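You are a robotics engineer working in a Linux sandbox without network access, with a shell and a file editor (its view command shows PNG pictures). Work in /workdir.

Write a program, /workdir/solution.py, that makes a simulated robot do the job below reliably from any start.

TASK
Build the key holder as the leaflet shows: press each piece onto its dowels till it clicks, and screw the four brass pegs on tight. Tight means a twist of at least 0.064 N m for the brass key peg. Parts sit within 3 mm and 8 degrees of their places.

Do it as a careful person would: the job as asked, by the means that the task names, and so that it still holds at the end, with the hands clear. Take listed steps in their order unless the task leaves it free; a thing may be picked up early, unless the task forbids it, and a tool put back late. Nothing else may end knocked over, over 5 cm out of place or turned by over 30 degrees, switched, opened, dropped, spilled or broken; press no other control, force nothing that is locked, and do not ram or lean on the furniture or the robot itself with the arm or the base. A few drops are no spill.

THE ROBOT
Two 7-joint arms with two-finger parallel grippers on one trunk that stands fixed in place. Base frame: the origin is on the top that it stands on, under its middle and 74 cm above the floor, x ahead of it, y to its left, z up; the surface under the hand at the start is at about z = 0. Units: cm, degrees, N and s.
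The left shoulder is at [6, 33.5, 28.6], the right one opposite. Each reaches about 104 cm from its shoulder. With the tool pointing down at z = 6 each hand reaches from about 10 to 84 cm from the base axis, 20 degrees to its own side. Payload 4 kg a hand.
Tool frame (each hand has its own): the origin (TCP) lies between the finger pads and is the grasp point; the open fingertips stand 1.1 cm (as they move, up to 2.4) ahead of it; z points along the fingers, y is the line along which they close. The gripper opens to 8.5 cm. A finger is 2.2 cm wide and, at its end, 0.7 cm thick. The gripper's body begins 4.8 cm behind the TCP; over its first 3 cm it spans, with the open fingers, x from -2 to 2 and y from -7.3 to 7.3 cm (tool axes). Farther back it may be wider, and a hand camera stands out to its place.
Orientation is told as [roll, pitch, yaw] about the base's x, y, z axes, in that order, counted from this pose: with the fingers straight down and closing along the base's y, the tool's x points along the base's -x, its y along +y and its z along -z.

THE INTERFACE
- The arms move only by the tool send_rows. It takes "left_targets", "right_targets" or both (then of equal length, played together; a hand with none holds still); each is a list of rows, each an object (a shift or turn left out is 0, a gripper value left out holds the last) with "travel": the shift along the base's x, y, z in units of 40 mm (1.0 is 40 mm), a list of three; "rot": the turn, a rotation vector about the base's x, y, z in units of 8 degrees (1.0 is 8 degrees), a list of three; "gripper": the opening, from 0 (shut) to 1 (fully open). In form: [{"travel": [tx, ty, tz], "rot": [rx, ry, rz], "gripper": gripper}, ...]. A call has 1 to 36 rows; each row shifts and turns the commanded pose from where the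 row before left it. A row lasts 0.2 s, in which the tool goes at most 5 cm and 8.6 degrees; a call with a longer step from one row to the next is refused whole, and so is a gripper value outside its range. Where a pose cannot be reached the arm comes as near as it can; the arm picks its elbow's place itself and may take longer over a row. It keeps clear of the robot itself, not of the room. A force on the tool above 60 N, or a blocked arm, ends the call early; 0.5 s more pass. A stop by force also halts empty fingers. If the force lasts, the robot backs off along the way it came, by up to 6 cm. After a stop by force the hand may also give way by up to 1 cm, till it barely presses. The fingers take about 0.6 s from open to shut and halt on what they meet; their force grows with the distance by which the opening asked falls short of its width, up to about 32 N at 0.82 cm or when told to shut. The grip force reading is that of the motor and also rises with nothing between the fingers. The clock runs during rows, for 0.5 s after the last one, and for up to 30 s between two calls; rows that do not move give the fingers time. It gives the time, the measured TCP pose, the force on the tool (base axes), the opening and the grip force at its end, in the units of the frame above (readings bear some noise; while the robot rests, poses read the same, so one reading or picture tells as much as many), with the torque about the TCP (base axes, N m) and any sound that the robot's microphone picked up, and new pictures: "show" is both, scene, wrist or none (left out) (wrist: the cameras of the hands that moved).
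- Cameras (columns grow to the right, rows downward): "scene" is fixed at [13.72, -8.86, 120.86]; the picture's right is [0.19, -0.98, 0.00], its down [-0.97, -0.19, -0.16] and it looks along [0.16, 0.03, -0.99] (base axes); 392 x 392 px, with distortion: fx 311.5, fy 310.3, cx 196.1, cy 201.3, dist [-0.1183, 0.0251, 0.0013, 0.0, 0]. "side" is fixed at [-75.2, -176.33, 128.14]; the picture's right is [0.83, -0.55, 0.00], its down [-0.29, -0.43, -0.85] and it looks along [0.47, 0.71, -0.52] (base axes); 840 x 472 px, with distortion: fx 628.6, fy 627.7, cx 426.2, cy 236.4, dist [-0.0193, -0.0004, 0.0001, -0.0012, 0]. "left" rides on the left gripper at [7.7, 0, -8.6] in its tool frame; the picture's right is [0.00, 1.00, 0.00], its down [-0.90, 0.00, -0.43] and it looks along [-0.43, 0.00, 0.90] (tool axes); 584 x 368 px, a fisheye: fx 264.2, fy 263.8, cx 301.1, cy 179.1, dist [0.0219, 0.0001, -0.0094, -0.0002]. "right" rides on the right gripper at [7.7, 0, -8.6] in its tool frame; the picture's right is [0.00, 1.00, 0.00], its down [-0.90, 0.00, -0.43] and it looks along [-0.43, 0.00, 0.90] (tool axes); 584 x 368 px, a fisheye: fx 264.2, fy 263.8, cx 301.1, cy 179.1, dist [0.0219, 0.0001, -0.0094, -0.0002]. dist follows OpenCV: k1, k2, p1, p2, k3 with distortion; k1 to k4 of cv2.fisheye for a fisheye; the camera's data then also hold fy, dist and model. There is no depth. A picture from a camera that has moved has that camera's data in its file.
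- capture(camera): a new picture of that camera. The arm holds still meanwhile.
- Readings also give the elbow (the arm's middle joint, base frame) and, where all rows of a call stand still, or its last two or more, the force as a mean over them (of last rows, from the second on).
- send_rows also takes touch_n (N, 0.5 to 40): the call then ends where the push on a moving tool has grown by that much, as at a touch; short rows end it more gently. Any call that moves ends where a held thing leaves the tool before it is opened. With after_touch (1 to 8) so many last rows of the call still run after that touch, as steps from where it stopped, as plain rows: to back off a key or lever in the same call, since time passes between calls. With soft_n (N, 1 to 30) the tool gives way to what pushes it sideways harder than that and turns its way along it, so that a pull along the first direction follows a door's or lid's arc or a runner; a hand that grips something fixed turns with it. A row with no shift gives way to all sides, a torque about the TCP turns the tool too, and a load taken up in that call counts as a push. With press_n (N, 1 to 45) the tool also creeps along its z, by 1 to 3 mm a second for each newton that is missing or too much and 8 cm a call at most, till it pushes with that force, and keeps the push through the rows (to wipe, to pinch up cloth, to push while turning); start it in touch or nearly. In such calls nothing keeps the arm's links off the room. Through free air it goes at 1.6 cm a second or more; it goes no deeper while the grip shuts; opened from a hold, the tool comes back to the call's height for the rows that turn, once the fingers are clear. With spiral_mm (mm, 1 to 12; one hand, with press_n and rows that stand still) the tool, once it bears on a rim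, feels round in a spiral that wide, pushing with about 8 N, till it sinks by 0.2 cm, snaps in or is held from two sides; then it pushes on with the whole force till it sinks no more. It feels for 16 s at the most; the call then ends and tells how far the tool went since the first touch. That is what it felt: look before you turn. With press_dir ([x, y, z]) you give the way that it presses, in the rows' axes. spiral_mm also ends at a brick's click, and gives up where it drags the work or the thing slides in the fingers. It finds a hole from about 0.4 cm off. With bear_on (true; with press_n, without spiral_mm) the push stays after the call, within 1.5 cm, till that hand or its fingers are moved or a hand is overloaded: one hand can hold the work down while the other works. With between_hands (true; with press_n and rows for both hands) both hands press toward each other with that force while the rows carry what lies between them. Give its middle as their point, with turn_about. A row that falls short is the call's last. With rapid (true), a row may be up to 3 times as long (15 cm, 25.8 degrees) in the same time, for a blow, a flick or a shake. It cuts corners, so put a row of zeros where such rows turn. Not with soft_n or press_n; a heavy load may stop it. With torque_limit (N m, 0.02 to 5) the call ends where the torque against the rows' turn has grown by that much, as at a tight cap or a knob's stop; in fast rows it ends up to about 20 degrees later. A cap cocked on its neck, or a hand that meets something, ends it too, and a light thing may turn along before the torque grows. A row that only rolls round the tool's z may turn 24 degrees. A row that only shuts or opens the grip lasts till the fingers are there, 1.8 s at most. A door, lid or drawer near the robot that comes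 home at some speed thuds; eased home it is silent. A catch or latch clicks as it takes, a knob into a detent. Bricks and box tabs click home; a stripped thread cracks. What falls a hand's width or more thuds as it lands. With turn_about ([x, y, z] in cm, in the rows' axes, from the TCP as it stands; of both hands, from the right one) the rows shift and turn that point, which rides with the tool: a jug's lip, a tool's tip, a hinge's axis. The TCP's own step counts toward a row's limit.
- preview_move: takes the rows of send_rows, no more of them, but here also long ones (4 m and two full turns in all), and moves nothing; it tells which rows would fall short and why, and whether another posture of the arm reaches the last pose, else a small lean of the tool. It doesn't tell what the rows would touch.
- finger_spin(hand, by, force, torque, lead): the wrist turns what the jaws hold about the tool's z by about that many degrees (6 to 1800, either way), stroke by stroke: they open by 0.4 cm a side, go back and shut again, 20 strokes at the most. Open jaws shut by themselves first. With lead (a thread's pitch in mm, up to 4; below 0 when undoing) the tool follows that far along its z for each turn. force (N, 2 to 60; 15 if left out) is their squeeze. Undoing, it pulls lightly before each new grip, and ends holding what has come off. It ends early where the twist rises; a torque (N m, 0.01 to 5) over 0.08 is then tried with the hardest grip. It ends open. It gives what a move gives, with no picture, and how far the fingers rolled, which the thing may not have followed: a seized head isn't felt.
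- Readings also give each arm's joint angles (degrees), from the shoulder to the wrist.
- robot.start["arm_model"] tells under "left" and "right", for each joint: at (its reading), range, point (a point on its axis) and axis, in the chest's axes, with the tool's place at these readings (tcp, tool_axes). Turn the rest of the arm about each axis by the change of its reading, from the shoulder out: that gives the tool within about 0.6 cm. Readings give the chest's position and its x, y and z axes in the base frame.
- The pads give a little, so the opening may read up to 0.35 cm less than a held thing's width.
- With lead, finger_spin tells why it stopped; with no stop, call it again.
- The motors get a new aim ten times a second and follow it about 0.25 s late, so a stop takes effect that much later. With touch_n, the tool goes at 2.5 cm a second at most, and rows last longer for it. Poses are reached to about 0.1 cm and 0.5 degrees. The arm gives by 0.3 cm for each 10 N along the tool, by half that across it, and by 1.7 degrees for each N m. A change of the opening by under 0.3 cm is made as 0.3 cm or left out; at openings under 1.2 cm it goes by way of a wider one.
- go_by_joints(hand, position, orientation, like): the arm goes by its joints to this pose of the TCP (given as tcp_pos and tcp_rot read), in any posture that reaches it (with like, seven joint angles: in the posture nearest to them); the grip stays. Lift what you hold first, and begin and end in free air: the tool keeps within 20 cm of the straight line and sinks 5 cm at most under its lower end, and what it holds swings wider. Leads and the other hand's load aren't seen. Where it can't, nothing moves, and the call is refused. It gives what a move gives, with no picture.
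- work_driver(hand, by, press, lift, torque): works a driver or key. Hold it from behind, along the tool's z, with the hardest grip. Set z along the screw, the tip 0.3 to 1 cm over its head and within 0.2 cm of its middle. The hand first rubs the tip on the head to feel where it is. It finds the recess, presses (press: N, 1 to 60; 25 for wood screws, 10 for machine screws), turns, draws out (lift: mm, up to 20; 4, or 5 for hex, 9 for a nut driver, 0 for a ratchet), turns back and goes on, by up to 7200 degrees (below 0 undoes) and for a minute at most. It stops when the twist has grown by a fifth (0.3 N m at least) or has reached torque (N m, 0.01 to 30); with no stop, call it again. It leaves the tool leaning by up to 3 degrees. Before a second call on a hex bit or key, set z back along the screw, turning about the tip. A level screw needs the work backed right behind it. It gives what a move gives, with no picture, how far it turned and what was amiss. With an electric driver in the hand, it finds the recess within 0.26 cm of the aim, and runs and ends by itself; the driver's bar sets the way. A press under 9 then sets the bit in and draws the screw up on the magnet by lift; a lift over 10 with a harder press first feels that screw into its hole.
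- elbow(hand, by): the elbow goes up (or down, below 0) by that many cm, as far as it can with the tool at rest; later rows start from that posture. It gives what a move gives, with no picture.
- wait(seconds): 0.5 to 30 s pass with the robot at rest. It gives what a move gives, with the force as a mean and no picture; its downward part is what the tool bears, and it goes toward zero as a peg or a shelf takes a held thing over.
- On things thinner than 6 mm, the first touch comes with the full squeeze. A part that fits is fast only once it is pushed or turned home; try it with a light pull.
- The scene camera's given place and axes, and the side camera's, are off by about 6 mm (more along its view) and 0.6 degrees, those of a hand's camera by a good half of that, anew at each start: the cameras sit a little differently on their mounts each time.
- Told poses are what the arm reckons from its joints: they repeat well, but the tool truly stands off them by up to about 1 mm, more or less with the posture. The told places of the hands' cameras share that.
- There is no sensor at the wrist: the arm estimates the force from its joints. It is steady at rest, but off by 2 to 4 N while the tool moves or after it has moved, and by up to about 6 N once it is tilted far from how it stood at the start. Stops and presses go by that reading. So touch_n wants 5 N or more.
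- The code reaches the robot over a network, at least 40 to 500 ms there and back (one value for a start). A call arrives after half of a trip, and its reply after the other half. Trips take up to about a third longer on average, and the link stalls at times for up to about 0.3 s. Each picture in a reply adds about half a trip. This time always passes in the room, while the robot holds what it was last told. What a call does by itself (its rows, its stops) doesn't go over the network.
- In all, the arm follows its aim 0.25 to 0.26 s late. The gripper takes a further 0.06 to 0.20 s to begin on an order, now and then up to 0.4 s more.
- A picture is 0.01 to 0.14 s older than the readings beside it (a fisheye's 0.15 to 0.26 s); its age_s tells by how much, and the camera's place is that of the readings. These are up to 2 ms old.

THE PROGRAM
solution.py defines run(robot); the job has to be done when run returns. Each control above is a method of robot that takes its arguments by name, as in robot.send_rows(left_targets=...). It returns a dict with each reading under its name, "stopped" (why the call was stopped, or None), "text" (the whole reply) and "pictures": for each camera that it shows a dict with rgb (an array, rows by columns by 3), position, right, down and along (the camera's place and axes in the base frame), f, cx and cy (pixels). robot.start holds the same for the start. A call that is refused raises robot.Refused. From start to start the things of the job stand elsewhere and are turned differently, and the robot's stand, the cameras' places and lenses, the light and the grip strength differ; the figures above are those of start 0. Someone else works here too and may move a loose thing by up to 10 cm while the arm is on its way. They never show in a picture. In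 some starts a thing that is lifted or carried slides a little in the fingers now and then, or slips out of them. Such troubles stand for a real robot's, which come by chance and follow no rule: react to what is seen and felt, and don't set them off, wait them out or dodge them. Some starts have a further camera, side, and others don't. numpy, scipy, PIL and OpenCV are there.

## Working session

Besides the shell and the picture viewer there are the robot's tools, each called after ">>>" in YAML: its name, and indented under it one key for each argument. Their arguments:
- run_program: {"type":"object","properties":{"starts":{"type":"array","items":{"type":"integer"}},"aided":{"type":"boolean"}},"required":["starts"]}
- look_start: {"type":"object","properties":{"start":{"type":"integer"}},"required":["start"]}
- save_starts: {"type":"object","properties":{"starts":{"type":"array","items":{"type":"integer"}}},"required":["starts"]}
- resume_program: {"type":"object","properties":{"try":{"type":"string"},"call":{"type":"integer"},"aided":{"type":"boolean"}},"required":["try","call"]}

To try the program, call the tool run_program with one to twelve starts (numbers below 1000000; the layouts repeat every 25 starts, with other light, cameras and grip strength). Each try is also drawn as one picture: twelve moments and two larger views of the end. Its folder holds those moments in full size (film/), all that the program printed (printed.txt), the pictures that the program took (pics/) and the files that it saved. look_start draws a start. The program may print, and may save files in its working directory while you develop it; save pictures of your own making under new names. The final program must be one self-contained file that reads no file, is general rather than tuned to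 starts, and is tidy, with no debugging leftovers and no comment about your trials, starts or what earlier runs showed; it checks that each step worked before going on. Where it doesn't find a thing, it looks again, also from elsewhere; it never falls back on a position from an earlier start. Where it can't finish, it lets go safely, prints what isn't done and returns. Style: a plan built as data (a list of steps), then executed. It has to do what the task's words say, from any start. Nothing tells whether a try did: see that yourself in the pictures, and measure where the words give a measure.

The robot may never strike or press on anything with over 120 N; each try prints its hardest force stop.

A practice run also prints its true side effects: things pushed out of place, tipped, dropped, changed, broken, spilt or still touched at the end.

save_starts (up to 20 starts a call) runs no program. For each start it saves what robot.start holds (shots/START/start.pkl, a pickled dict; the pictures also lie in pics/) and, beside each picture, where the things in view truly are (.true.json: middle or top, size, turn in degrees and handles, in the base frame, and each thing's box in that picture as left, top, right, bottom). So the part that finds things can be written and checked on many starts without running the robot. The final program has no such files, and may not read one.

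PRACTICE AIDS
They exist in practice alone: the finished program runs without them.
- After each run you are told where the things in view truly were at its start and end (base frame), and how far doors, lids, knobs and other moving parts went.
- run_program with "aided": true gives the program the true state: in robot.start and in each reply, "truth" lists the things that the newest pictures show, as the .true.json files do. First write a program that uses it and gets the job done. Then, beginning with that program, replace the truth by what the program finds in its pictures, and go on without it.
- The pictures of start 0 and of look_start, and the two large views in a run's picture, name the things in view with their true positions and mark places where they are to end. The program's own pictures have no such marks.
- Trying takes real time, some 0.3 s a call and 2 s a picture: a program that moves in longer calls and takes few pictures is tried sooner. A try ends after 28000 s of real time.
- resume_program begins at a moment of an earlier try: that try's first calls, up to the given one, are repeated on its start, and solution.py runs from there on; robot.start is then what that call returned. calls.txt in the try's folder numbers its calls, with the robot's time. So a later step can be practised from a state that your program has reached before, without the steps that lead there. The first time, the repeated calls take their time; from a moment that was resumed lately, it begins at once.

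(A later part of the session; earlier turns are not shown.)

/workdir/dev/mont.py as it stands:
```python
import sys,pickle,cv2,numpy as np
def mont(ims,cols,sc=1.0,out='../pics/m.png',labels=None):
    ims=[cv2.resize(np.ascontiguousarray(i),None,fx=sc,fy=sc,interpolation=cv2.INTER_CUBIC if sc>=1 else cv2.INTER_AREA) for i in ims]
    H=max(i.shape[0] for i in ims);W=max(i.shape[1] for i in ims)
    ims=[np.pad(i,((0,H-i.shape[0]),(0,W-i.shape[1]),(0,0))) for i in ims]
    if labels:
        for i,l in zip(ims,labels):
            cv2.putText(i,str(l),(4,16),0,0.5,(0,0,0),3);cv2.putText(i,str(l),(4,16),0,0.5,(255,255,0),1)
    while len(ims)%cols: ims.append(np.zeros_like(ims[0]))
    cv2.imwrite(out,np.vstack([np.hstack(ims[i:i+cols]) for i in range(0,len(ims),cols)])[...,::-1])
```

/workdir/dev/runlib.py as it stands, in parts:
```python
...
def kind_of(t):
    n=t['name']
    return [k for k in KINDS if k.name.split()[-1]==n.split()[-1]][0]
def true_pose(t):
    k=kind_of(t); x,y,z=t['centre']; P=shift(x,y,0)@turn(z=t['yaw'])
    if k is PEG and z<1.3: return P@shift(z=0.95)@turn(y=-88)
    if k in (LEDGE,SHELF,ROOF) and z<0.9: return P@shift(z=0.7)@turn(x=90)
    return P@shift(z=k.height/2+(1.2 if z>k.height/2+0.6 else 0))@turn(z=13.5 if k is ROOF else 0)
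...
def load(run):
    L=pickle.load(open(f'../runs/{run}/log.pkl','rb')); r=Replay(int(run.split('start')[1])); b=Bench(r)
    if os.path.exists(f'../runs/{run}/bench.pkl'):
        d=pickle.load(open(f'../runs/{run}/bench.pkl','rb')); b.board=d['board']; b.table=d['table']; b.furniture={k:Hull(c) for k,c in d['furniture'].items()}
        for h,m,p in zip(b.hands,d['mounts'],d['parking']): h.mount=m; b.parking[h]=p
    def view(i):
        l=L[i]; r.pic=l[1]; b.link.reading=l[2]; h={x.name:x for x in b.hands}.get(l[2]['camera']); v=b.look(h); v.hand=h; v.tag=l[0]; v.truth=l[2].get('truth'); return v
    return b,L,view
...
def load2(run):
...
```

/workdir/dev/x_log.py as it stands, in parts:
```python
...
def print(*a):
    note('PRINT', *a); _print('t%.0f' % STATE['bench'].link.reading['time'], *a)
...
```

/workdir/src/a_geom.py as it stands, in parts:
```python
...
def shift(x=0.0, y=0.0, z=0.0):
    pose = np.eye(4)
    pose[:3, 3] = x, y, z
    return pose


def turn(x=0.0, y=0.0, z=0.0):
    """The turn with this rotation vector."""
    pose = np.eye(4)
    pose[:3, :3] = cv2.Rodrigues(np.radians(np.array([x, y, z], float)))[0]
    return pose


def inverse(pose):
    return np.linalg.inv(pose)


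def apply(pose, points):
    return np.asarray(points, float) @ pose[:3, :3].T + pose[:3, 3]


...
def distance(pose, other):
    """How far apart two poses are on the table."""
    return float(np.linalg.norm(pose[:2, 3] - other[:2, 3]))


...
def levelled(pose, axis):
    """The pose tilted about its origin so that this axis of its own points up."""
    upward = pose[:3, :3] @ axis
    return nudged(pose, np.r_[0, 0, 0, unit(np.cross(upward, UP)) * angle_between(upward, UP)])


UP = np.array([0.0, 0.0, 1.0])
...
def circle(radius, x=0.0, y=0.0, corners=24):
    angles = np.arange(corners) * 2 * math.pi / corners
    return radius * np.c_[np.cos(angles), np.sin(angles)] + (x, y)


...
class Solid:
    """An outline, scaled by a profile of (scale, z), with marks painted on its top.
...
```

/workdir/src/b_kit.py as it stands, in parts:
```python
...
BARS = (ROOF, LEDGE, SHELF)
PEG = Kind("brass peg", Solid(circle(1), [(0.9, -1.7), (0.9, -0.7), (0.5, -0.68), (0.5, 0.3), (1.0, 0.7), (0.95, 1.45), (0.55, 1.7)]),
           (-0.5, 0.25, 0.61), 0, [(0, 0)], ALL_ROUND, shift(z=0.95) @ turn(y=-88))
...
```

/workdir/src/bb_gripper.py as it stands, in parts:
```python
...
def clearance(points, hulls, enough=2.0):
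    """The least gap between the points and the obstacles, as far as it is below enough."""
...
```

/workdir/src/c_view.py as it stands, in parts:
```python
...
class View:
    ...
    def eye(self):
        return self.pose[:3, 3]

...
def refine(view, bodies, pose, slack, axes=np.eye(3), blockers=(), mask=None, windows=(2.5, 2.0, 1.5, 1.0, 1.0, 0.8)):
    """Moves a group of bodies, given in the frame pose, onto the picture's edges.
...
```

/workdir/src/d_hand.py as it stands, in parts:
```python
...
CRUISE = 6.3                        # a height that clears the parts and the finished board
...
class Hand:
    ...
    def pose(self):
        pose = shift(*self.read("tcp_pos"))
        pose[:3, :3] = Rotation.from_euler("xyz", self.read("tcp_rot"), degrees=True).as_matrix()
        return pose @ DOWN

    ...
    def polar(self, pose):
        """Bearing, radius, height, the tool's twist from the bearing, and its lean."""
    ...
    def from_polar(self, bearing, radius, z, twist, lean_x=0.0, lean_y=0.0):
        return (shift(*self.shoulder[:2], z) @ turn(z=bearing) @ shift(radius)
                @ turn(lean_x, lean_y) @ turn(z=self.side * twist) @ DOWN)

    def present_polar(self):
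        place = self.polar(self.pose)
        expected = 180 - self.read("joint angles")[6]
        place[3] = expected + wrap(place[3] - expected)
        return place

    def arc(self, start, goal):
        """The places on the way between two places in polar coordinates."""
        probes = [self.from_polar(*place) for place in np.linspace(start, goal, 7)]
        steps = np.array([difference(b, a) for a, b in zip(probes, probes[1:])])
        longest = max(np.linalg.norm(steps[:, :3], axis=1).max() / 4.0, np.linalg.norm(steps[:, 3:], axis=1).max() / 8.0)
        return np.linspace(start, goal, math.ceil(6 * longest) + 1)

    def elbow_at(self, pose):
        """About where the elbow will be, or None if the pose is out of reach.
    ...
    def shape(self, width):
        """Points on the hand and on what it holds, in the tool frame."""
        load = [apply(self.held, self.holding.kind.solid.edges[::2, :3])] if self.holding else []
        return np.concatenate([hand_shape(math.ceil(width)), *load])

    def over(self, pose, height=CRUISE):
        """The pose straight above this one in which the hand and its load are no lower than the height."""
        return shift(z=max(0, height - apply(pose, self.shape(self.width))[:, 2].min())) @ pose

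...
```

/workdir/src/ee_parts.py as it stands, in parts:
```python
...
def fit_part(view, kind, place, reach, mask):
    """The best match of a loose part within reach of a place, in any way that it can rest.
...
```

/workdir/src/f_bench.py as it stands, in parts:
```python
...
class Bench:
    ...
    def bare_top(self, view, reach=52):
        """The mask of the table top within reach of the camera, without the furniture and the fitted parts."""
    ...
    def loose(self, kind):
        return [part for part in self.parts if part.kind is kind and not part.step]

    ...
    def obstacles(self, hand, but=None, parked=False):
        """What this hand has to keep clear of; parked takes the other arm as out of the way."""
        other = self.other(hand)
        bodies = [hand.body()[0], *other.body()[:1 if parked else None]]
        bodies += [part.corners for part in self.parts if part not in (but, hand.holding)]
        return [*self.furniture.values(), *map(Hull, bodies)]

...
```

```bash
cd /workdir; ls runs; cat runs/012_start1/notes.txt | cut -c1-200; echo; head -30 runs/012_start0/notes.txt | cut -c1-200; cat dev/runlib.py dev/lib.py dev/show.py
```

```text
003_start0
004_start0
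005_start0
006_start2
006_start4
007_start0
008_start0
009_start0
010_start0
011_start10
011_start16
011_start22
011_start8
012_start0
012_start1
  40 c25 p9 board [25.29  0.94] -89.6848985449882 (array([-67., -33.]), array([67., 51.])) [array([ 0.13,  0.34, -0.06,  0.55, -0.29, -0.06]), array([ 0.14, -0.16, -0.74, -0.11,  0.29,  0.06])]
 103 c55 p16 PRINT Looking from elsewhere: the left hand did not get there: stopped in row 9 (left hand): the force on the tool passed its limit at 63 N (the readings are from after the stop); the com
 106 c57 p16 PRINT Looking from elsewhere: the left hand did not get there: stopped in row 7 (left hand): the force on the tool passed its limit at 63 N (the readings are from after the stop); the com
 141 c74 p21 survey 16 [0, 1, 2, 'leaflet', 'board', (9, 6)] ['bras 0.58', 'bras 0.58']
 167 c79 p22   sight window True [0.25 0.16 0.  ]
 167 c79 p22 take window set down right at [ 25.34 -42.88   0.8 ] r22 t193 l12 w4.20 -> [ 47.6  -55.94   0.8 ] t191 c2.4
 174 c82 p22   grip w4.20 F26
 186 c88 p22   set down
 191 c93 p23   sight window True [0.05 0.03 0.  ]
 191 c93 p23 take window fit right at [ 47.65 -55.91   0.8 ] r48 t191 l0 w4.20 -> [38.94 -7.38  2.  ] t128 c0.1
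 198 c97 p23   grip w4.20 F26
 208 c102 p24   line_up held [ 0.03 -0.11 -0.    0.06 -0.22 -0.38] miss [-0.09  0.03  1.31  0.19  0.05  0.12]
 218 c110 p24   lower h0.85 off [ 0.02 -0.01 -0.85] 0.12 F [-1.1, 0.0, 0.4]
 218 c111 p25   line_up held [ 0.02  0.01 -0.01  0.09 -0.1  -0.13] miss [-0.03  0.01  0.84 -0.44  0.29  0.27]
 221 c112 p25 HEARD snap
 221 c112 p25   press {'press_n': 14, 'spiral_mm': 2.5} went [-0.09 -0.    0.74] -0.50 F [0.2, -2.0, 0.6] ): it sank and bears again, or is held fro
 221 c113 p26   line_up held [-0.02  0.01  0.01 -0.06 -0.17  0.13] miss [ 0.07 -0.07  0.06 -0.2   0.22 -0.26]
 224 c116 p27   check ('0.88 1.00', array([ 0.  , -0.04, -0.08, -0.  , -0.  , -0.18]))
 232 c121 p28   sight door True [-0.18 -0.2  -0.  ]
 232 c121 p28 take door fit right at [39.14 25.65  0.8 ] r67 t131 l0 w4.20 -> [30.34 -7.43  2.  ] t226 c0.2
 241 c126 p28   grip w4.20 F26
 249 c131 p29   line_up held [-0.2  -0.04  0.12 -0.2   0.19 -0.36] miss [ 0.1   0.05  1.04  0.13 -0.85  0.42]
 260 c139 p29   lower h0.53 off [-0.1  -0.04 -0.53] -0.07 F [0.4, 0.7, 0.5]
 261 c140 p29   press {'press_n': 12} went [0.   0.01 0.02] 0.10 F [-2.1, 0.6, 12.4] 
 263 c141 p29 HEARD snap
 263 c141 p29   press {'press_n': 18} went [0.05 0.03 0.65] 0.00 F [-3.1, -2.2, 18.4] 
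 263 c142 p30   line_up held [-0.04 -0.01  0.06 -0.23 -0.27 -0.09] miss [ 0.13  0.02 -0.18  0.3   0.12 -0.03]
 267 c145 p31   check ('0.85 1.00', array([-0.06,  0.  , -0.09, -0.  , -0.  , -0.05]))
 275 c150 p32   sight brass peg True [-0.37 -0.06 -0.  ]
 275 c150 p32 take brass peg set down right at [ 13.84 -18.47   0.95] r18 t156 l20 w1.98 -> [ 53.51 -37.9    1.7 ] t208 c9.9
 283 c154 p32   grip w2.00 F26
 283 c154 p32 PRINT Trying again, as the right hand finds no free way.
 300 c162 p32   set down
 305 c165 p33   sight brass peg True [ 0.02  0.26 -0.  ]
 309 c168 p34 PRINT The brass peg is not where it was.
 309 c168 p34   sight brass peg False [0. 0. 0.]
 316 c171 p35   sight brass peg True [ 0.04 -0.4   0.  ]
 324 c174 p36   sight brass peg True [ 0.12  0.2  -0.  ]
 324 c174 p36 take brass peg set down right at [ 34.42 -40.98   0.95] r30 t259 l20 w1.98 -> [ 47.6  -55.94   1.7 ] t220 c8.3
 332 c178 p36   grip w2.00 F26
 345 c184 p36   set down
 352 c189 p37   sight brass peg True [-0.11  0.19  0.  ]
 352 c189 p37 take brass peg fit right at [ 47.49 -55.74   1.7 ] r47 t176 l0 w1.98 -> [21.04  9.92  2.9 ] t115 c1.5
 359 c192 p37   grip w2.00 F26
 369 c197 p38   line_up held [ 0.18 -0.1  -0.19  1.19 -2.18  0.04] miss [-0.71  0.12  1.44 -0.94  1.92 -0.04]
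 372 c200 p39   line_up held [ 0.04 -0.01  0.01  0.12 -0.02  0.05] miss [ 0.   -0.07  1.18 -0.19  0.21 -0.12]
 382 c208 p39   lower h0.49 off [ 0.14  0.02 -0.48] -0.13 F [0.0, 2.0, 1.1]
 495 c227 p40   check ('0.55 1.00', array([ 0.01, -0.01,  0.09,  0.  ,  0.  ,  0.55]))
 506 c232 p41   sight brass peg True [-0.12 -0.3  -0.02]
 506 c232 p41 take brass peg set down right at [ 53.39 -38.2    0.95] r49 t176 l20 w1.98 -> [ 53.51 -37.9    1.7 ] t238 c6.3
 513 c235 p41   grip w2.00 F27
 526 c241 p41   set down
 534 c246 p42   sight brass peg True [-0.08  0.14 -0.  ]
 534 c246 p42 take brass peg fit right at [ 53.42 -37.77   1.7 ] r48 t175 l0 w1.98 -> [21.07  3.92  2.9 ] t127 c1.1
 542 c251 p42   grip w1.96 F26
 551 c256 p43   line_up held [ 0.12 -0.12 -0.16  0.6  -1.67  0.66] miss [-0.22  0.2   1.31 -0.44  2.03 -0.65]
 556 c261 p44   line_up held [  0.65   0.01  -1.12  -0.28 -19.54  -0.44] miss [-1.13 -0.04  2.74  0.14 19.41  0.55]
 562 c266 p45   line_up held [-0.54 -0.01  0.55  0.56 12.1   0.42] miss [  0.62  -0.17   0.43  -1.01 -11.92  -0.25]
 571 c273 p45   lower h0.88 off [ 0.13  0.06 -0.87] 0.07 F [0.2, -1.9, 1.6]
 576 c274 p45   press {'press_n': 8, 'spiral_mm': 2.5} went [-0.23 -0.03  0.58] -0.40 F [1.5, -1.4, 1.6] ): it sank and bears again, or is held fro
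 699 c293 p46   check ('0.56 1.00', array([0.02, 0.04, 0.15, 0.  , 0.  , 0.78]))
 711 c298 p47 PRINT The brass peg is not where it was.
 711 c298 p47   sight brass peg False [0. 0. 0.]
 722 c301 p48   sight brass peg True [ 0.04 -0.2  -0.  ]
 722 c301 p48 take brass peg set down right at [ 44.05 -31.37   0.95] r39 t121 l20 w1.98 -> [ 53.51 -37.9    1.7 ] t232 c6.7
 731 c305 p48   grip w2.00 F26
 745 c311 p48   set down
 752 c316 p49   sight brass peg True [-0.15  0.15 -0.  ]
 752 c316 p49 take brass peg fit right at [ 53.36 -37.76   1.7 ] r48 t173 l0 w1.98 -> [21.11 -2.08  2.9 ] t124 c0.6
 759 c319 p49   grip w1.96 F26
 768 c324 p50   line_up held [ 0.06 -0.1  -0.15  0.65 -2.41 -0.06] miss [-0.14  0.19  1.43 -0.51  2.38  0.25]
 772 c329 p51   line_up held [-0.01 -0.01 -0.01  0.17 -0.1   0.07] miss [-0.09 -0.05  1.16 -0.69  0.27 -0.26]
 784 c339 p51   lower h1.05 off [ 0.07  0.01 -1.04] 0.24 F [0.4, -0.4, 1.5]
 788 c340 p51   press {'press_n': 8, 'spiral_mm': 2.5} went [-0.22 -0.03  0.59] -0.11 F [0.3, -0.5, 1.5] ): it sank and bears again, or is held fro
 901 c359 p52   check ('0.56 1.00', array([-0.04, -0.13, -0.33, -0.  ,  0.  ,  0.02]))
 904 c361 p52 search brass peg
1018 c414 p66   sight brass peg True [-0.03 -0.15 -0.  ]
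1026 c417 p67   sight brass peg True [ 0.04 -0.04 -0.  ]
1026 c417 p67 take brass peg set down right at [ 44.62 -46.31   0.95] r40 t325 l20 w1.98 -> [ 50.59 -52.92   1.7 ] t233 c9.7
1033 c420 p67   grip w2.00 F26
1047 c426 p67   set down
1055 c431 p68   sight brass peg True [-0.01  0.18 -0.  ]
1055 c431 p68 take brass peg fit right at [ 50.58 -52.74   1.7 ] r49 t187 l0 w1.98 -> [21.14 -8.08  2.9 ] t118 c0.1
1061 c434 p68   grip w2.00 F26
1071 c439 p69   line_up held [ 0.02 -0.06  0.02 -0.06 -0.11  0.01] miss [-0.07  0.15  0.96  0.27  0.25 -0.21]
1083 c449 p69   lower h0.68 off [ 0.   -0.01 -0.68] -0.01 F [0.4, 1.4, 1.3]
1088 c450 p69   press {'press_n': 8, 'spiral_mm': 2.5} went [-0.24  0.01  0.64] -0.01 F [0.3, 2.0, 1.4] ): it sank and bears again, or is held fro
1200 c469 p70   check ('0.55 1.00', array([-0.04, -0.07, -0.23, -0.  ,  0.  , -0.1 ]))
1210 c474 p71   sight sieve True [ 0.09 -0.05  0.  ]
1210 c474 p71 take sieve fit right at [ 62.77 -30.15   0.8 ] r57 t245 l0 w3.80 -> [39.1  -0.38  2.  ] t194 c0.7
1219 c479 p71   grip w3.77 F25
1229 c484 p72   line_up held [-0.01 -0.1  -0.01  0.11 -0.03 -0.  ] miss [ 0.04 -0.04  1.14 -0.58 -0.06 -0.06]
1243 c494 p72   lower h0.02 off [ 0.   -0.01 -0.02] -0.06 F [-0.4, -0.7, 5.8]
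1245 c495 p72 HEARD snap
1245 c495 p72   press {'press_n': 12} went [-0.03  0.03  0.12] 0.00 F [-1.4, -2.6, 11.7] 
1245 c496 p73   line_up held [-0.02  0.04 -0.02  0.07 -0.01 -0.  ] miss [ 0.   -0.09 -0.14 -0.18  0.07 -0.04]
1248 c499 p74   check ('0.68 1.00', array([-0.  , -0.  , -0.04, -0.  ,  0.  ,  0.05]))
1260 c506 p75   sight pestle True [ 0.13 -0.11 -0.  ]
1260 c506 p75 take pestle fit left at [46.29 34.93  0.9 ] r40 t135 l0 w1.50 -> [33.49  0.79  2.1 ] t230 c0.3
1266 c509 p75   grip w1.60 F26
1274 c514 p76   line_up held [-0.13  0.08  0.31 -0.86 -2.47 -0.96] miss [0.21 0.01 0.75 0.73 2.1  1.46]
1279 c519 p77   line_up held [ 0.06 -0.    0.02  0.01  0.15  0.26] miss [-0.12  0.06  1.2   0.24  0.18 -0.29]
1292 c529 p77   lower h0.44 off [ 0.04  0.01 -0.44] 0.01 F [-1.5, -0.5, 0.9]
1294 c530 p77   press {'press_n': 12} went [ 0.07 -0.02  0.04] 0.10 F [-3.3, 1.9, 11.3] 
1296 c531 p77   press {'press_n': 18} went [ 0.    0.01 -0.  ] 0.00 F [-4.2, 3.3, 18.0] 
1298 c532 p77   press {'press_n': 24} went [0.02 0.01 0.02] -0.10 F [-5.2, 5.0, 25.0] 
1298 c533 p78   line_up held [-0.08  0.04  0.08  0.25 -2.87 -0.89] miss [-0.17 -0.04  0.29 -0.03  3.24  0.94]
1302 c535 p78 PRINT Trying again, as no click.
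1304 c537 p78 PRINT Trying again, as no hand can get at the pestle.
1307 c539 p78 PRINT Trying again, as no hand can get at the pestle.
1309 c541 p78 PRINT Trying again, as no hand can get at the pestle.
1312 c543 p78 PRINT Trying again, as no hand can get at the pestle.
1315 c545 p78 PRINT Trying again, as no hand can get at the pestle.
1318 c547 p78 PRINT Trying again, as no hand can get at the pestle.
1321 c549 p78 PRINT Trying again, as no hand can get at the pestle.
1324 c551 p78 PRINT Trying again, as no hand can get at the pestle.
1327 c553 p78 PRINT Trying again, as no hand can get at the pestle.
1330 c555 p78 PRINT Trying again, as no hand can get at the pestle.
1332 c557 p78 PRINT Trying again, as no hand can get at the pestle.
1335 c559 p78 PRINT Trying again, as no hand can get at the pestle.
1338 c561 p78 PRINT Trying again, as no hand can get at the pestle.
1338 c561 p78 PRINT Stopping, as the pestle could not be fitted.

  41 c28 p10 board [25.61 -4.03] -89.96310207698804 (array([-67., -33.]), array([66., 44.])) [array([ 0.43, -0.14, -0.09,  0.21,  0.04,  0.  ]), array([-0.1 ,  0.17, -0.82,  0.15, -0.03, -0.06])]
 115 c66 p20 survey 15 [0, 1, 2, 'leaflet', 'board'] ['mort 0.47']
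 140 c71 p21   sight window True [-0.09  0.07 -0.  ]
 140 c71 p21 take window fit right at [ 29.42 -60.22   0.8 ] r36 t123 l0 w4.20 -> [ 39.21 -12.42   2.  ] t122 c0.2
 145 c74 p21   grip w4.21 F32
 148 c76 p21 PRINT Trying again, as the window slipped out of the fingers.
 152 c79 p21 search window
 200 c104 p28 PRINT Trying again, as the window is not to be seen.
 202 c106 p28 search window
 246 c131 p34 PRINT Trying again, as the window is not to be seen.
 248 c133 p34 search window
 291 c156 p40 PRINT Trying again, as the window is not to be seen.
 293 c158 p40 search window
 354 c189 p48 PRINT Trying again, as the window is not to be seen.
 356 c191 p48 search window
 422 c224 p56 PRINT Trying again, as the window is not to be seen.
 424 c226 p56 search window
 471 c251 p62 PRINT Trying again, as the window is not to be seen.
 474 c253 p62 search window
 522 c278 p69 PRINT Trying again, as the window is not to be seen.
 524 c280 p69 search window
 568 c305 p75 PRINT Trying again, as the window is not to be seen.
 570 c307 p75 search window
 613 c330 p81 PRINT Trying again, as the window is not to be seen.
 615 c332 p81 search window
 659 c355 p87 PRINT Trying again, as the window is not to be seen.
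 661 c357 p87 search window
 704 c380 p93 PRINT Trying again, as the window is not to be seen.
 706 c382 p93 search window
 754 c407 p100 PRINT Trying again, as the window is not to be seen.
from lib import *
KINDS=list({s.kind.name:s.kind for s in PLAN}.values())
def kind_of(t):
    n=t['name']
    return [k for k in KINDS if k.name.split()[-1]==n.split()[-1]][0]
def true_pose(t):
    k=kind_of(t); x,y,z=t['centre']; P=shift(x,y,0)@turn(z=t['yaw'])
    if k is PEG and z<1.3: return P@shift(z=0.95)@turn(y=-88)
    if k in (LEDGE,SHELF,ROOF) and z<0.9: return P@shift(z=0.7)@turn(x=90)
    return P@shift(z=k.height/2+(1.2 if z>k.height/2+0.6 else 0))@turn(z=13.5 if k is ROOF else 0)
class Replay:
    class Refused(Exception): pass
    def __init__(s,n): s.start=pickle.load(open(f'../shots/{n%25}/start.pkl','rb'))
    def capture(s,camera): return {'pictures':{camera:s.pic}}
def load(run):
    L=pickle.load(open(f'../runs/{run}/log.pkl','rb')); r=Replay(int(run.split('start')[1])); b=Bench(r)
    if os.path.exists(f'../runs/{run}/bench.pkl'):
        d=pickle.load(open(f'../runs/{run}/bench.pkl','rb')); b.board=d['board']; b.table=d['table']; b.furniture={k:Hull(c) for k,c in d['furniture'].items()}
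        for h,m,p in zip(b.hands,d['mounts'],d['parking']): h.mount=m; b.parking[h]=p
    def view(i):
        l=L[i]; r.pic=l[1]; b.link.reading=l[2]; h={x.name:x for x in b.hands}.get(l[2]['camera']); v=b.look(h); v.hand=h; v.tag=l[0]; v.truth=l[2].get('truth'); return v
    return b,L,view
def all_truth(L,sel=None):
    th={}
    for l in L:
        for t in l[2].get('truth') or []: th[(t['name'],tuple(t['centre']))]=t
    return list(th.values())
def table_mask(b,v):
    for n,h in b.furniture.items(): 
        if n!='board': v.cover(h.corners)
    xy=apply(inverse(b.board),v.on_level(v.pixels,0))[...,:2]
    m=(v.free>0)&((xy>b.table[0]+1)&(xy<b.table[1]-1)).all(axis=2)&(np.linalg.norm(v.on_level(v.pixels,0)-v.eye,axis=2)<52)
    m=m.astype(np.uint8); v.cover(b.furniture['board'].corners,0,m); return m
KIND={k.name:k for k in KINDS}
def load2(run):
    b,L,view0=load(run)
    def view(i):
        st=L[i][2]['state']
        if st:
            b.parts=[Part(KIND[n],P,1.0,PLAN[k] if k is not None else None) for n,P,k in st['parts']]
            for h,(m,hi,held) in zip(b.hands,st['hands']): h.holding=b.parts[hi] if hi is not None else None; h.held=held
        return view0(i)
    return b,L,view
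import glob,pickle,json,time,sys,os
for _f in sorted(glob.glob('/workdir/src/[a-y]*.py')):
    exec(compile(open(_f).read(),_f,'exec'))
from mont import mont
np.set_printoptions(precision=3,suppress=True,linewidth=170)
def toolpose(r,h):
    T=np.eye(4); T[:3,:3]=Rotation.from_euler('xyz',r[h+'_tcp_rot'],degrees=True).as_matrix(); T=T@DOWN; T[:3,3]=r[h+'_tcp_pos']; return T
def oldview(l,mount=np.eye(4)):
    d,r=l[1],l[2]
    h=min(('left','right'),key=lambda h:np.linalg.norm(np.array(r[h+'_tcp_pos'])-d['position']))
    v=View(d,mount); v.hand=h; v.rgb=d['rgb']; v.tool=toolpose(r,h); v.width=r[h+'_width']
    for c in gripper_pieces(v.width): v.cover(apply(v.tool,c),2)
    return v
def overlay(v,bodies,sc=3,crop=None,blockers=(),col=(0,255,0),im=None,showmask=False):
    base=np.clip(v.image,0,255).astype(np.uint8) if im is None else None
    if im is None:
        if showmask:
            base=base.copy(); e=cv2.morphologyEx(v.free,cv2.MORPH_GRADIENT,np.ones((2,2)))>0; base[e]=(255,0,255)
        im=cv2.resize(base,None,fx=sc,fy=sc,interpolation=cv2.INTER_CUBIC)
    if bodies:
        P=visible_edges(v,bodies,blockers)[0]; uv=v.project(P)
        for (x,y),ok in zip(uv,v.shows(uv)):
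            cv2.circle(im,(int(((x+.5)*sc-.5)*16),int(((y+.5)*sc-.5)*16)),14,col if ok else (255,0,0),-1,cv2.LINE_AA,4)
    if crop is not None:
        c=v.project(np.array(crop[0],float)); r=crop[1]
        im=cv2.getRectSubPix(im,(int(2*r*sc),int(2*r*sc)),(float(c[0]*sc),float(c[1]*sc)))
    return im
from runlib import *
run=sys.argv[1]; b,L,view=load2(run); ims=[]; idx=[int(x) for x in sys.argv[3:]]; mode=sys.argv[2]
for i in idx:
    v=view(i); h=v.hand
    if mode=='raw': ims.append(overlay(v,[],sc=1 if len(idx)>4 else 1.4)); continue
    if mode=='all': ims.append(overlay(v,[(p.kind.solid,p.pose) for p in b.parts if np.linalg.norm(p.pose[:3,3]-v.eye)<45],sc=1 if len(idx)>4 else 1.4)); continue
    if h.holding: P=h.pose@h.held; k=h.holding.kind
    else:
        p=min(b.parts,key=lambda p:distance(p.pose,h.pose)); P=p.pose; k=p.kind
    r=int(v.scale(P[:3,3])*(min(k.solid.size.max(),8)*0.5+1.2)); sc=200/r
    if mode=='fit':
        f=refine(v,[(k.solid,np.eye(4))],P,(.15,.15,.01,.1,.1,1),h.pose[:3,:3],windows=(4,3,2,1.5,1,.8)); P=f.pose; print(i,k.name,f.support)
    ims.append(overlay(v,[] if mode=='crop' else [(k.solid,P)],sc=sc,crop=(P[:3,3],r)))
mont(ims,{'raw':2 if len(idx)<5 else 3,'all':2 if len(idx)<5 else 3}.get(mode,4),1.0,labels=idx)
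```

View /workdir/start0/pics/000_side.png

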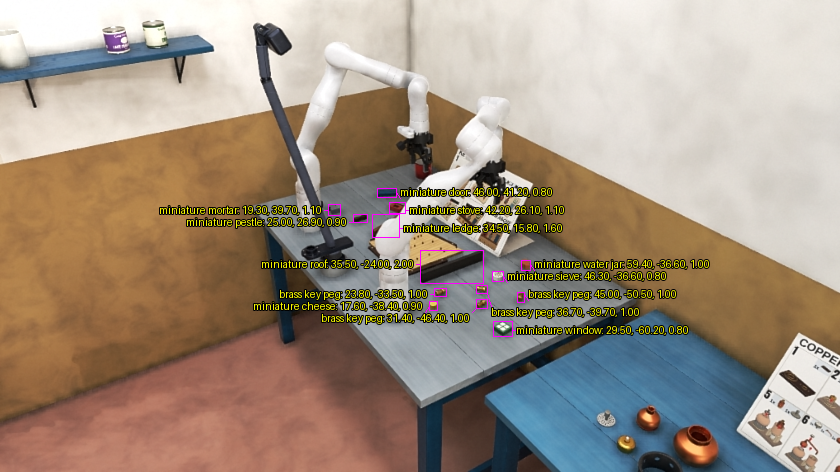

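```bash
cd /workdir/dev; cat > t39.py <<'EOF'
from runlib import *
b,L,view=load2('012_start1')
profs={'old':[(0.9,-1.7),(0.9,-0.7),(0.5,-0.68),(0.5,0.3),(1.0,0.7),(0.95,1.45),(0.55,1.7)],
'new':[(0.9,-1.7),(0.9,-0.55),(0.52,-0.5),(0.52,0.35),(1.0,0.68),(1.0,1.45),(0.8,1.7)],
'n2':[(0.9,-1.7),(0.9,-0.6),(0.5,-0.55),(0.5,0.35),(1.0,0.7),(1.0,1.4),(0.8,1.7)],
'n3':[(0.9,-1.7),(0.9,-0.7),(0.5,-0.5),(0.5,0.4),(1.0,0.8),(1.0,1.4),(0.75,1.7)],
'n4':[(0.9,-1.7),(0.9,-0.7),(0.5,-0.5),(0.5,0.3),(1.0,0.7),(1.0,1.4),(0.8,1.7)],
}
S={k:Solid(circle(1),p) for k,p in profs.items()}
tot={k:[] for k in S}
for i in [31,32,33,34,35,36,37,40,41,46,47,48,65,66,67]:
    v=view(i); h=v.hand
    if v.tag not in('sight','line_up'): continue
    if h.holding: P=h.pose@h.held; P=levelled(P,UP); sl=(.2,.2,.01,.01,.01,.01)
    else:
        T=[true_pose(t) for t in v.truth if kind_of(t) is PEG] if 0 else None
        p=min(b.loose(PEG),key=lambda p:distance(p.pose,h.pose)); P=p.pose; sl=(.4,.4,0,0,0,6)
    out=[]
    for k,s in S.items():
        PEG.solid=s
        if h.holding: f=refine(v,[(s,np.eye(4))],P,sl); sc=f.support; Q=f.pose
        else:
            q=fit_part(v,PEG,shift(*P[:2,3]),1.5,b.bare_top(v)); sc=q.score; Q=q.pose
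        tot[k].append(sc); out.append('%s %.2f %s'%(k,sc,np.round((Q-P)[:2,3],2)))
    print(i,v.tag,'up' if P[2,2]>.9 else 'ly',*out)
print({k:np.mean(x).round(3) for k,x in tot.items()})
EOF
python t39.py
```

```text
31 sight ly old 0.51 [-0.37 -0.06] new 0.73 [-0.36 -0.15] n2 0.72 [-0.36 -0.12] n3 0.60 [-0.36 -0.09] n4 0.66 [-0.36 -0.11]
32 sight ly old 0.44 [0.02 0.28] new 0.59 [-0.03  0.24] n2 0.62 [-0.04  0.25] n3 0.53 [0.01 0.27] n4 0.59 [-0.02  0.25]
33 sight ly old 0.00 [-1.4  -2.38] new 0.00 [-1.4  -2.39] n2 0.00 [-1.43 -2.35] n3 0.00 [-1.26 -1.97] n4 0.00 [-1.26 -2.06]
34 sight ly old 0.59 [ 0.02 -0.38] new 0.61 [ 0.06 -0.31] n2 0.62 [ 0.05 -0.32] n3 0.57 [ 0.04 -0.32] n4 0.61 [ 0.03 -0.37]
35 sight ly old 0.51 [0.11 0.18] new 0.72 [0.15 0.26] n2 0.71 [0.13 0.23] n3 0.61 [0.13 0.2 ] n4 0.69 [0.13 0.22]
36 sight up old 0.50 [-0.08  0.19] new 0.73 [-0.08  0.19] n2 0.71 [-0.09  0.19] n3 0.69 [-0.04  0.17] n4 0.68 [-0.09  0.19]
37 line_up up old 0.43 [-0.15 -0.  ] new 0.63 [-0.18  0.03] n2 0.62 [-0.17  0.02] n3 0.53 [-0.11 -0.02] n4 0.60 [-0.14 -0.01]
40 sight ly old 0.50 [-0.07 -0.29] new 0.62 [-0.22 -0.28] n2 0.62 [-0.16 -0.28] n3 0.53 [-0.05 -0.28] n4 0.56 [-0.11 -0.29]
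41 sight up old 0.56 [-0.07  0.13] new 0.73 [-0.08  0.13] n2 0.73 [-0.08  0.13] n3 0.73 [-0.03  0.13] n4 0.69 [-0.08  0.13]
46 sight ly old 0.42 [ 0.02 -0.02] new 0.66 [ 0.08 -0.01] n2 0.65 [ 0.05 -0.03] n3 0.53 [ 0.03 -0.03] n4 0.61 [ 0.05 -0.03]
47 sight ly old 0.56 [ 0.05 -0.15] new 0.69 [-0.01 -0.27] n2 0.66 [-0.01 -0.25] n3 0.56 [ 0.05 -0.16] n4 0.60 [-0.02 -0.28]
48 sight up old 0.55 [-0.13  0.15] new 0.73 [-0.15  0.15] n2 0.73 [-0.15  0.15] n3 0.73 [-0.09  0.14] n4 0.70 [-0.15  0.15]
65 sight ly old 0.71 [ 0.01 -0.13] new 0.77 [ 0.02 -0.14] n2 0.75 [ 0.01 -0.14] n3 0.65 [ 0.01 -0.14] n4 0.72 [ 0.01 -0.14]
66 sight ly old 0.48 [ 0.06 -0.03] new 0.67 [0.13 0.01] n2 0.64 [ 0.09 -0.01] n3 0.55 [ 0.06 -0.04] n4 0.62 [ 0.08 -0.02]
67 sight up old 0.56 [0.02 0.18] new 0.75 [0.   0.17] n2 0.75 [-0.    0.18] n3 0.71 [0.02 0.17] n4 0.72 [-0.    0.18]
{'old': np.float64(0.488), 'new': np.float64(0.642), 'n2': np.float64(0.635), 'n3': np.float64(0.568), 'n4': np.float64(0.603)}
```

```bash
cd /workdir/dev; cat > t40.py <<'EOF'
from runlib import *
b,L,view=load2('012_start1')
def mk(p): return Solid(circle(1),[(p[0],-1.7),(p[0],p[1]),(p[2],p[3]),(p[2],p[4]),(p[5],p[6]),(p[5],p[7]),(p[8],1.7)])
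p=np.array([0.9,-0.55,0.52,-0.5,0.35,1.0,0.68,1.45,0.8])
PEG.solid=mk(p); D=[]
for i in [31,32,34,35,36,37,40,41,42,46,47,48,49,65,66,67,68]:
    v=view(i); h=v.hand
    if h.holding: P=levelled(h.pose@h.held,UP); sl=(.2,.2,.01,.01,.01,.01)
    else:
        q=min(b.loose(PEG),key=lambda p:distance(p.pose,h.pose)); P=fit_part(v,PEG,shift(*q.pose[:2,3]),1.5,b.bare_top(v)).pose; sl=(.4,.4,0,0,0,6)
    D.append((v,P,sl))
def sc(p):
    s=mk(p); return np.mean([refine(v,[(s,np.eye(4))],P,sl).support for v,P,sl in D])
best=sc(p)
for st in (0.08,0.04,0.04,0.02):
    for k in range(len(p)):
        for sg in (1,-1):
            q=p.copy(); q[k]+=sg*st
            if q[3]<=q[1]+0.005: continue
            s=sc(q)
            if s>best+0.001: best,p=s,q
    print(st,best,p)
EOF
python t40.py; python show.py 012_start1 all 32 33
```

```text
0.08 0.6971232254362356 [ 0.9  -0.55  0.52 -0.5   0.35  1.    0.6   1.45  0.8 ]
0.04 0.7087387475621856 [ 0.9  -0.59  0.56 -0.5   0.31  1.    0.6   1.45  0.8 ]
0.04 0.7192935266306406 [ 0.86 -0.63  0.56 -0.5   0.31  1.    0.6   1.45  0.8 ]
0.02 0.7305352113364677 [ 0.88 -0.63  0.56 -0.5   0.31  1.    0.6   1.45  0.78]
```

View /workdir/pics/m.png

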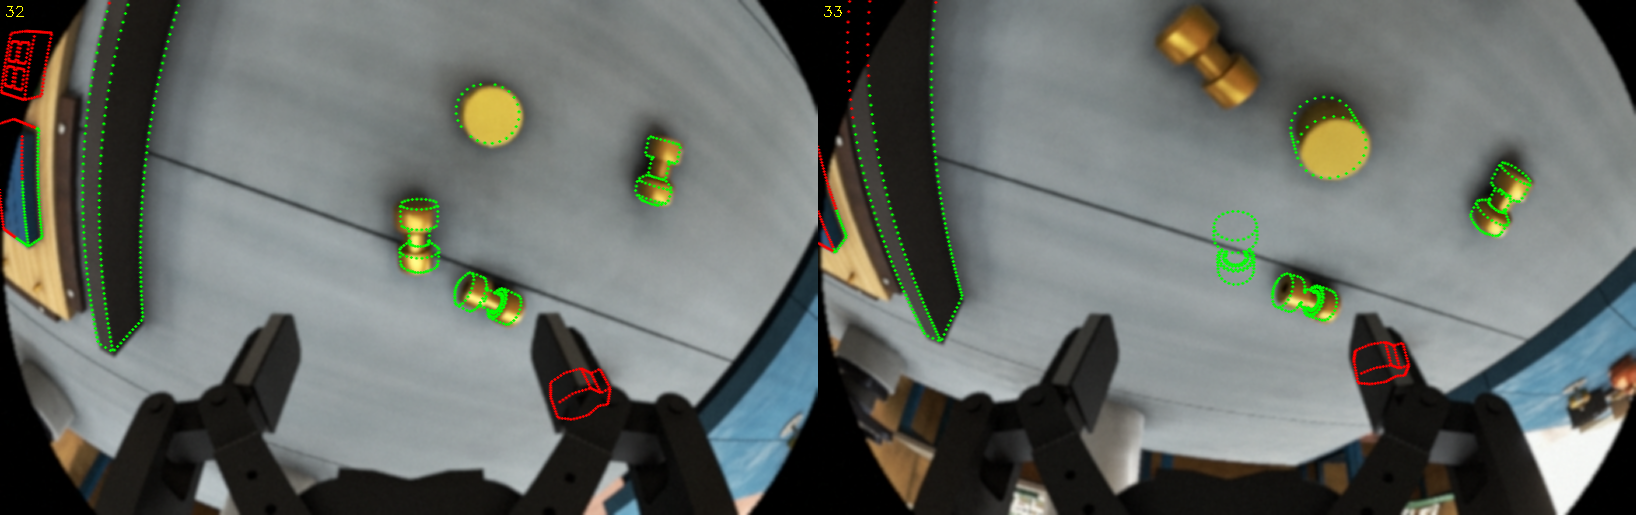

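```bash
cd /workdir/dev; sed -i 's/\[(0.9, -1.7), (0.9, -0.7), (0.5, -0.68), (0.5, 0.3), (1.0, 0.7), (0.95, 1.45), (0.55, 1.7)\]/[(0.88, -1.7), (0.88, -0.63), (0.55, -0.5), (0.55, 0.31), (1, 0.6), (1, 1.45), (0.78, 1.7)]/' ../src/b_kit.py
cat > t41.py <<'EOF'
from runlib import *
C=pickle.load(open('../runs/012_start1/calls.pkl','rb'))
for i in (111,273,): 
    print(i,C[i][1],{k:v for k,v in C[i][2].items() if 'targets' not in k}); print({k:v for k,v in C[i][3].items() if not k.startswith(('left','right','chest')) and k!='text'})
for i in range(208,226):
    if C[i][1]=='finger_spin': print(i,C[i][3]['fingers rolled'],C[i][3]['stopped'],C[i][3]['right_moment'],C[i][3]['right_force'],C[i][3]['right_tcp_pos'],C[i][3]['right_width'])
print(C[224][3]['text'][:600])
b,L,view=load2('012_start1'); v=view(31); b.link.reading=C[153][3]; h=b.hands[1]
p=min(b.loose(PEG),key=lambda p:distance(p.pose,h.pose)); p.pose=shift(-.37,-.06)@p.pose
h.holding=p; h.held=inverse(h.pose)@p.pose
for yaw in range(0,360,10):
    T=shift(53.51,-37.9,1.7)@turn(z=yaw)@shift(*-p.pose[:3,3])@levelled(p.pose,UP)@inverse(h.held)
    if abs(h.polar(T)[3]-208)<6: break
goal=h.over(T); start,end=h.present_polar(),h.polar(goal); print(start,end)
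points,hulls=h.shape(2),b.obstacles(h)
for height, ring in ((CRUISE, None), (CRUISE, 34), (CRUISE, 44), (12.5, None), (12.5, 34), (12.5, 44), (29, 44)):
    stops = [start, end] if ring is None else [start, *[[p[0], ring, *p[2:]] for p in (start, end)], end]
    places = np.concatenate([h.arc(a, b) for a, b in zip(stops, stops[1:])])
    poses = [shift(z=max(0, height - apply(pose, points)[:, 2].min())) @ pose for pose in (h.from_polar(*place) for place in places)]
    print(height,ring,''.join('x' if h.elbow_at(q) is None else '.' for q in poses),np.round([clearance(apply(q,points),hulls) for q in poses],1).min())
EOF
python t41.py; grep -h -o "spiral[^\"]\{0,200\}" ../runs/0*/calls.txt | sort | uniq -c | sort -rn | head
```

```text
111 send_rows {'press_n': 14, 'spiral_mm': 2.5}
{'stopped': 'stopped in row 4 (right hand): it sank and bears again, or is held from two sides; the commanded pose is now the measured one', 'time': 221.2, 'the right tool went since the first touch': [0.0, -0.1, -0.74], 'heard': 'snap', 'stops so far': '2, the hardest at 63 N', 'stopped in row 4 (right hand)': 'it sank and bears again, or is held from two sides; the commanded pose is now the measured one'}
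273 send_rows {'press_n': 8, 'spiral_mm': 2.5}
{'stopped': 'stopped in row 4 (right hand): it sank and bears again, or is held from two sides; the commanded pose is now the measured one', 'time': 576.0, 'the right tool went since the first touch': [0.09, -0.15, -0.62], 'stops so far': '2, the hardest at 63 N', 'stopped in row 4 (right hand)': 'it sank and bears again, or is held from two sides; the commanded pose is now the measured one'}
208 120.0 None [0.38, 0.15, 0.0] [1.8, -1.6, 1.3] [21.23, 9.73, 5.76] 2.95
210 120.0 None [0.15, 0.01, -0.04] [1.1, -0.8, -0.5] [21.03, 9.83, 5.78] 2.95
212 120.0 None [0.13, 0.04, -0.11] [0.9, -0.5, 0.5] [21.04, 9.84, 5.84] 2.95
214 120.0 None [-0.02, 0.02, 0.03] [0.2, -0.6, -0.6] [21.06, 9.82, 5.7] 2.95
216 120.0 None [-0.15, -0.03, -0.06] [0.1, 0.8, 1.8] [21.04, 9.82, 5.74] 2.95
218 120.0 None [0.06, -0.08, 0.08] [0.7, 0.2, 1.9] [21.04, 9.83, 5.6] 2.95
220 120.0 None [-0.11, 0.11, -0.12] [0.6, 0.2, 0.2] [21.07, 9.83, 5.62] 2.95
222 120.0 None [-0.13, 0.11, -0.07] [1.0, 0.2, 0.3] [21.02, 9.81, 5.68] 2.95
224 88.0 the twist at the wrist rose to the torque asked for [-0.1, 0.33, 0.06] [2.0, 0.1, -0.2] [21.31, 9.84, 5.54] 2.95
time: 493.7
left_tcp_pos: [28.98, 52.24, 14.9]
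left_tcp_rot: [0.0, 0.0, -140.1]
left_force: [-1.1, -0.7, -0.9]
left_mean force: [-1.02, -0.52, -0.92]
left_moment: [0.1, -0.14, -0.07]
left_width: 8.53
left_gripper_force: 0.1
left_joint angles: [-5.6, 14.9, 41.9, 127.3, -14.7, 42.5, 17.7]
left_elbow: [17.11, 34.8, 69.09]
right_tcp_pos: [21.31, 9.84, 5.54]
right_tcp_rot: [-1.0, 2.1, -105.1]
right_force: [2.0, 0.1, -0.2]
right_mean force: [2.15, -0.06, -0.15]
right_moment: [-0.1, 0.33, 0.06]
right_width: 2.95
right_gripper_force: 0.0
right_joint angles: [58.3, 39.3, -16.5, 105.4, 15.9, 35.5, -9.0]
[ 63.635  17.947   2.86  156.487  -7.635  18.271] [ -4.52   46.264   9.602 209.844 -40.447 -55.018]
6.3 None ................... 2.0
6.3 34 ..................xxxxxxxxxx.. 2.0
6.3 44 ............................. 2.0
12.5 None ...xxxxx........... 2.0
12.5 34 ...................xxxxxxxxx.. 2.0
12.5 44 ............................. 2.0
29 44 xxx..............xxxxxxxxx... 2.0
```

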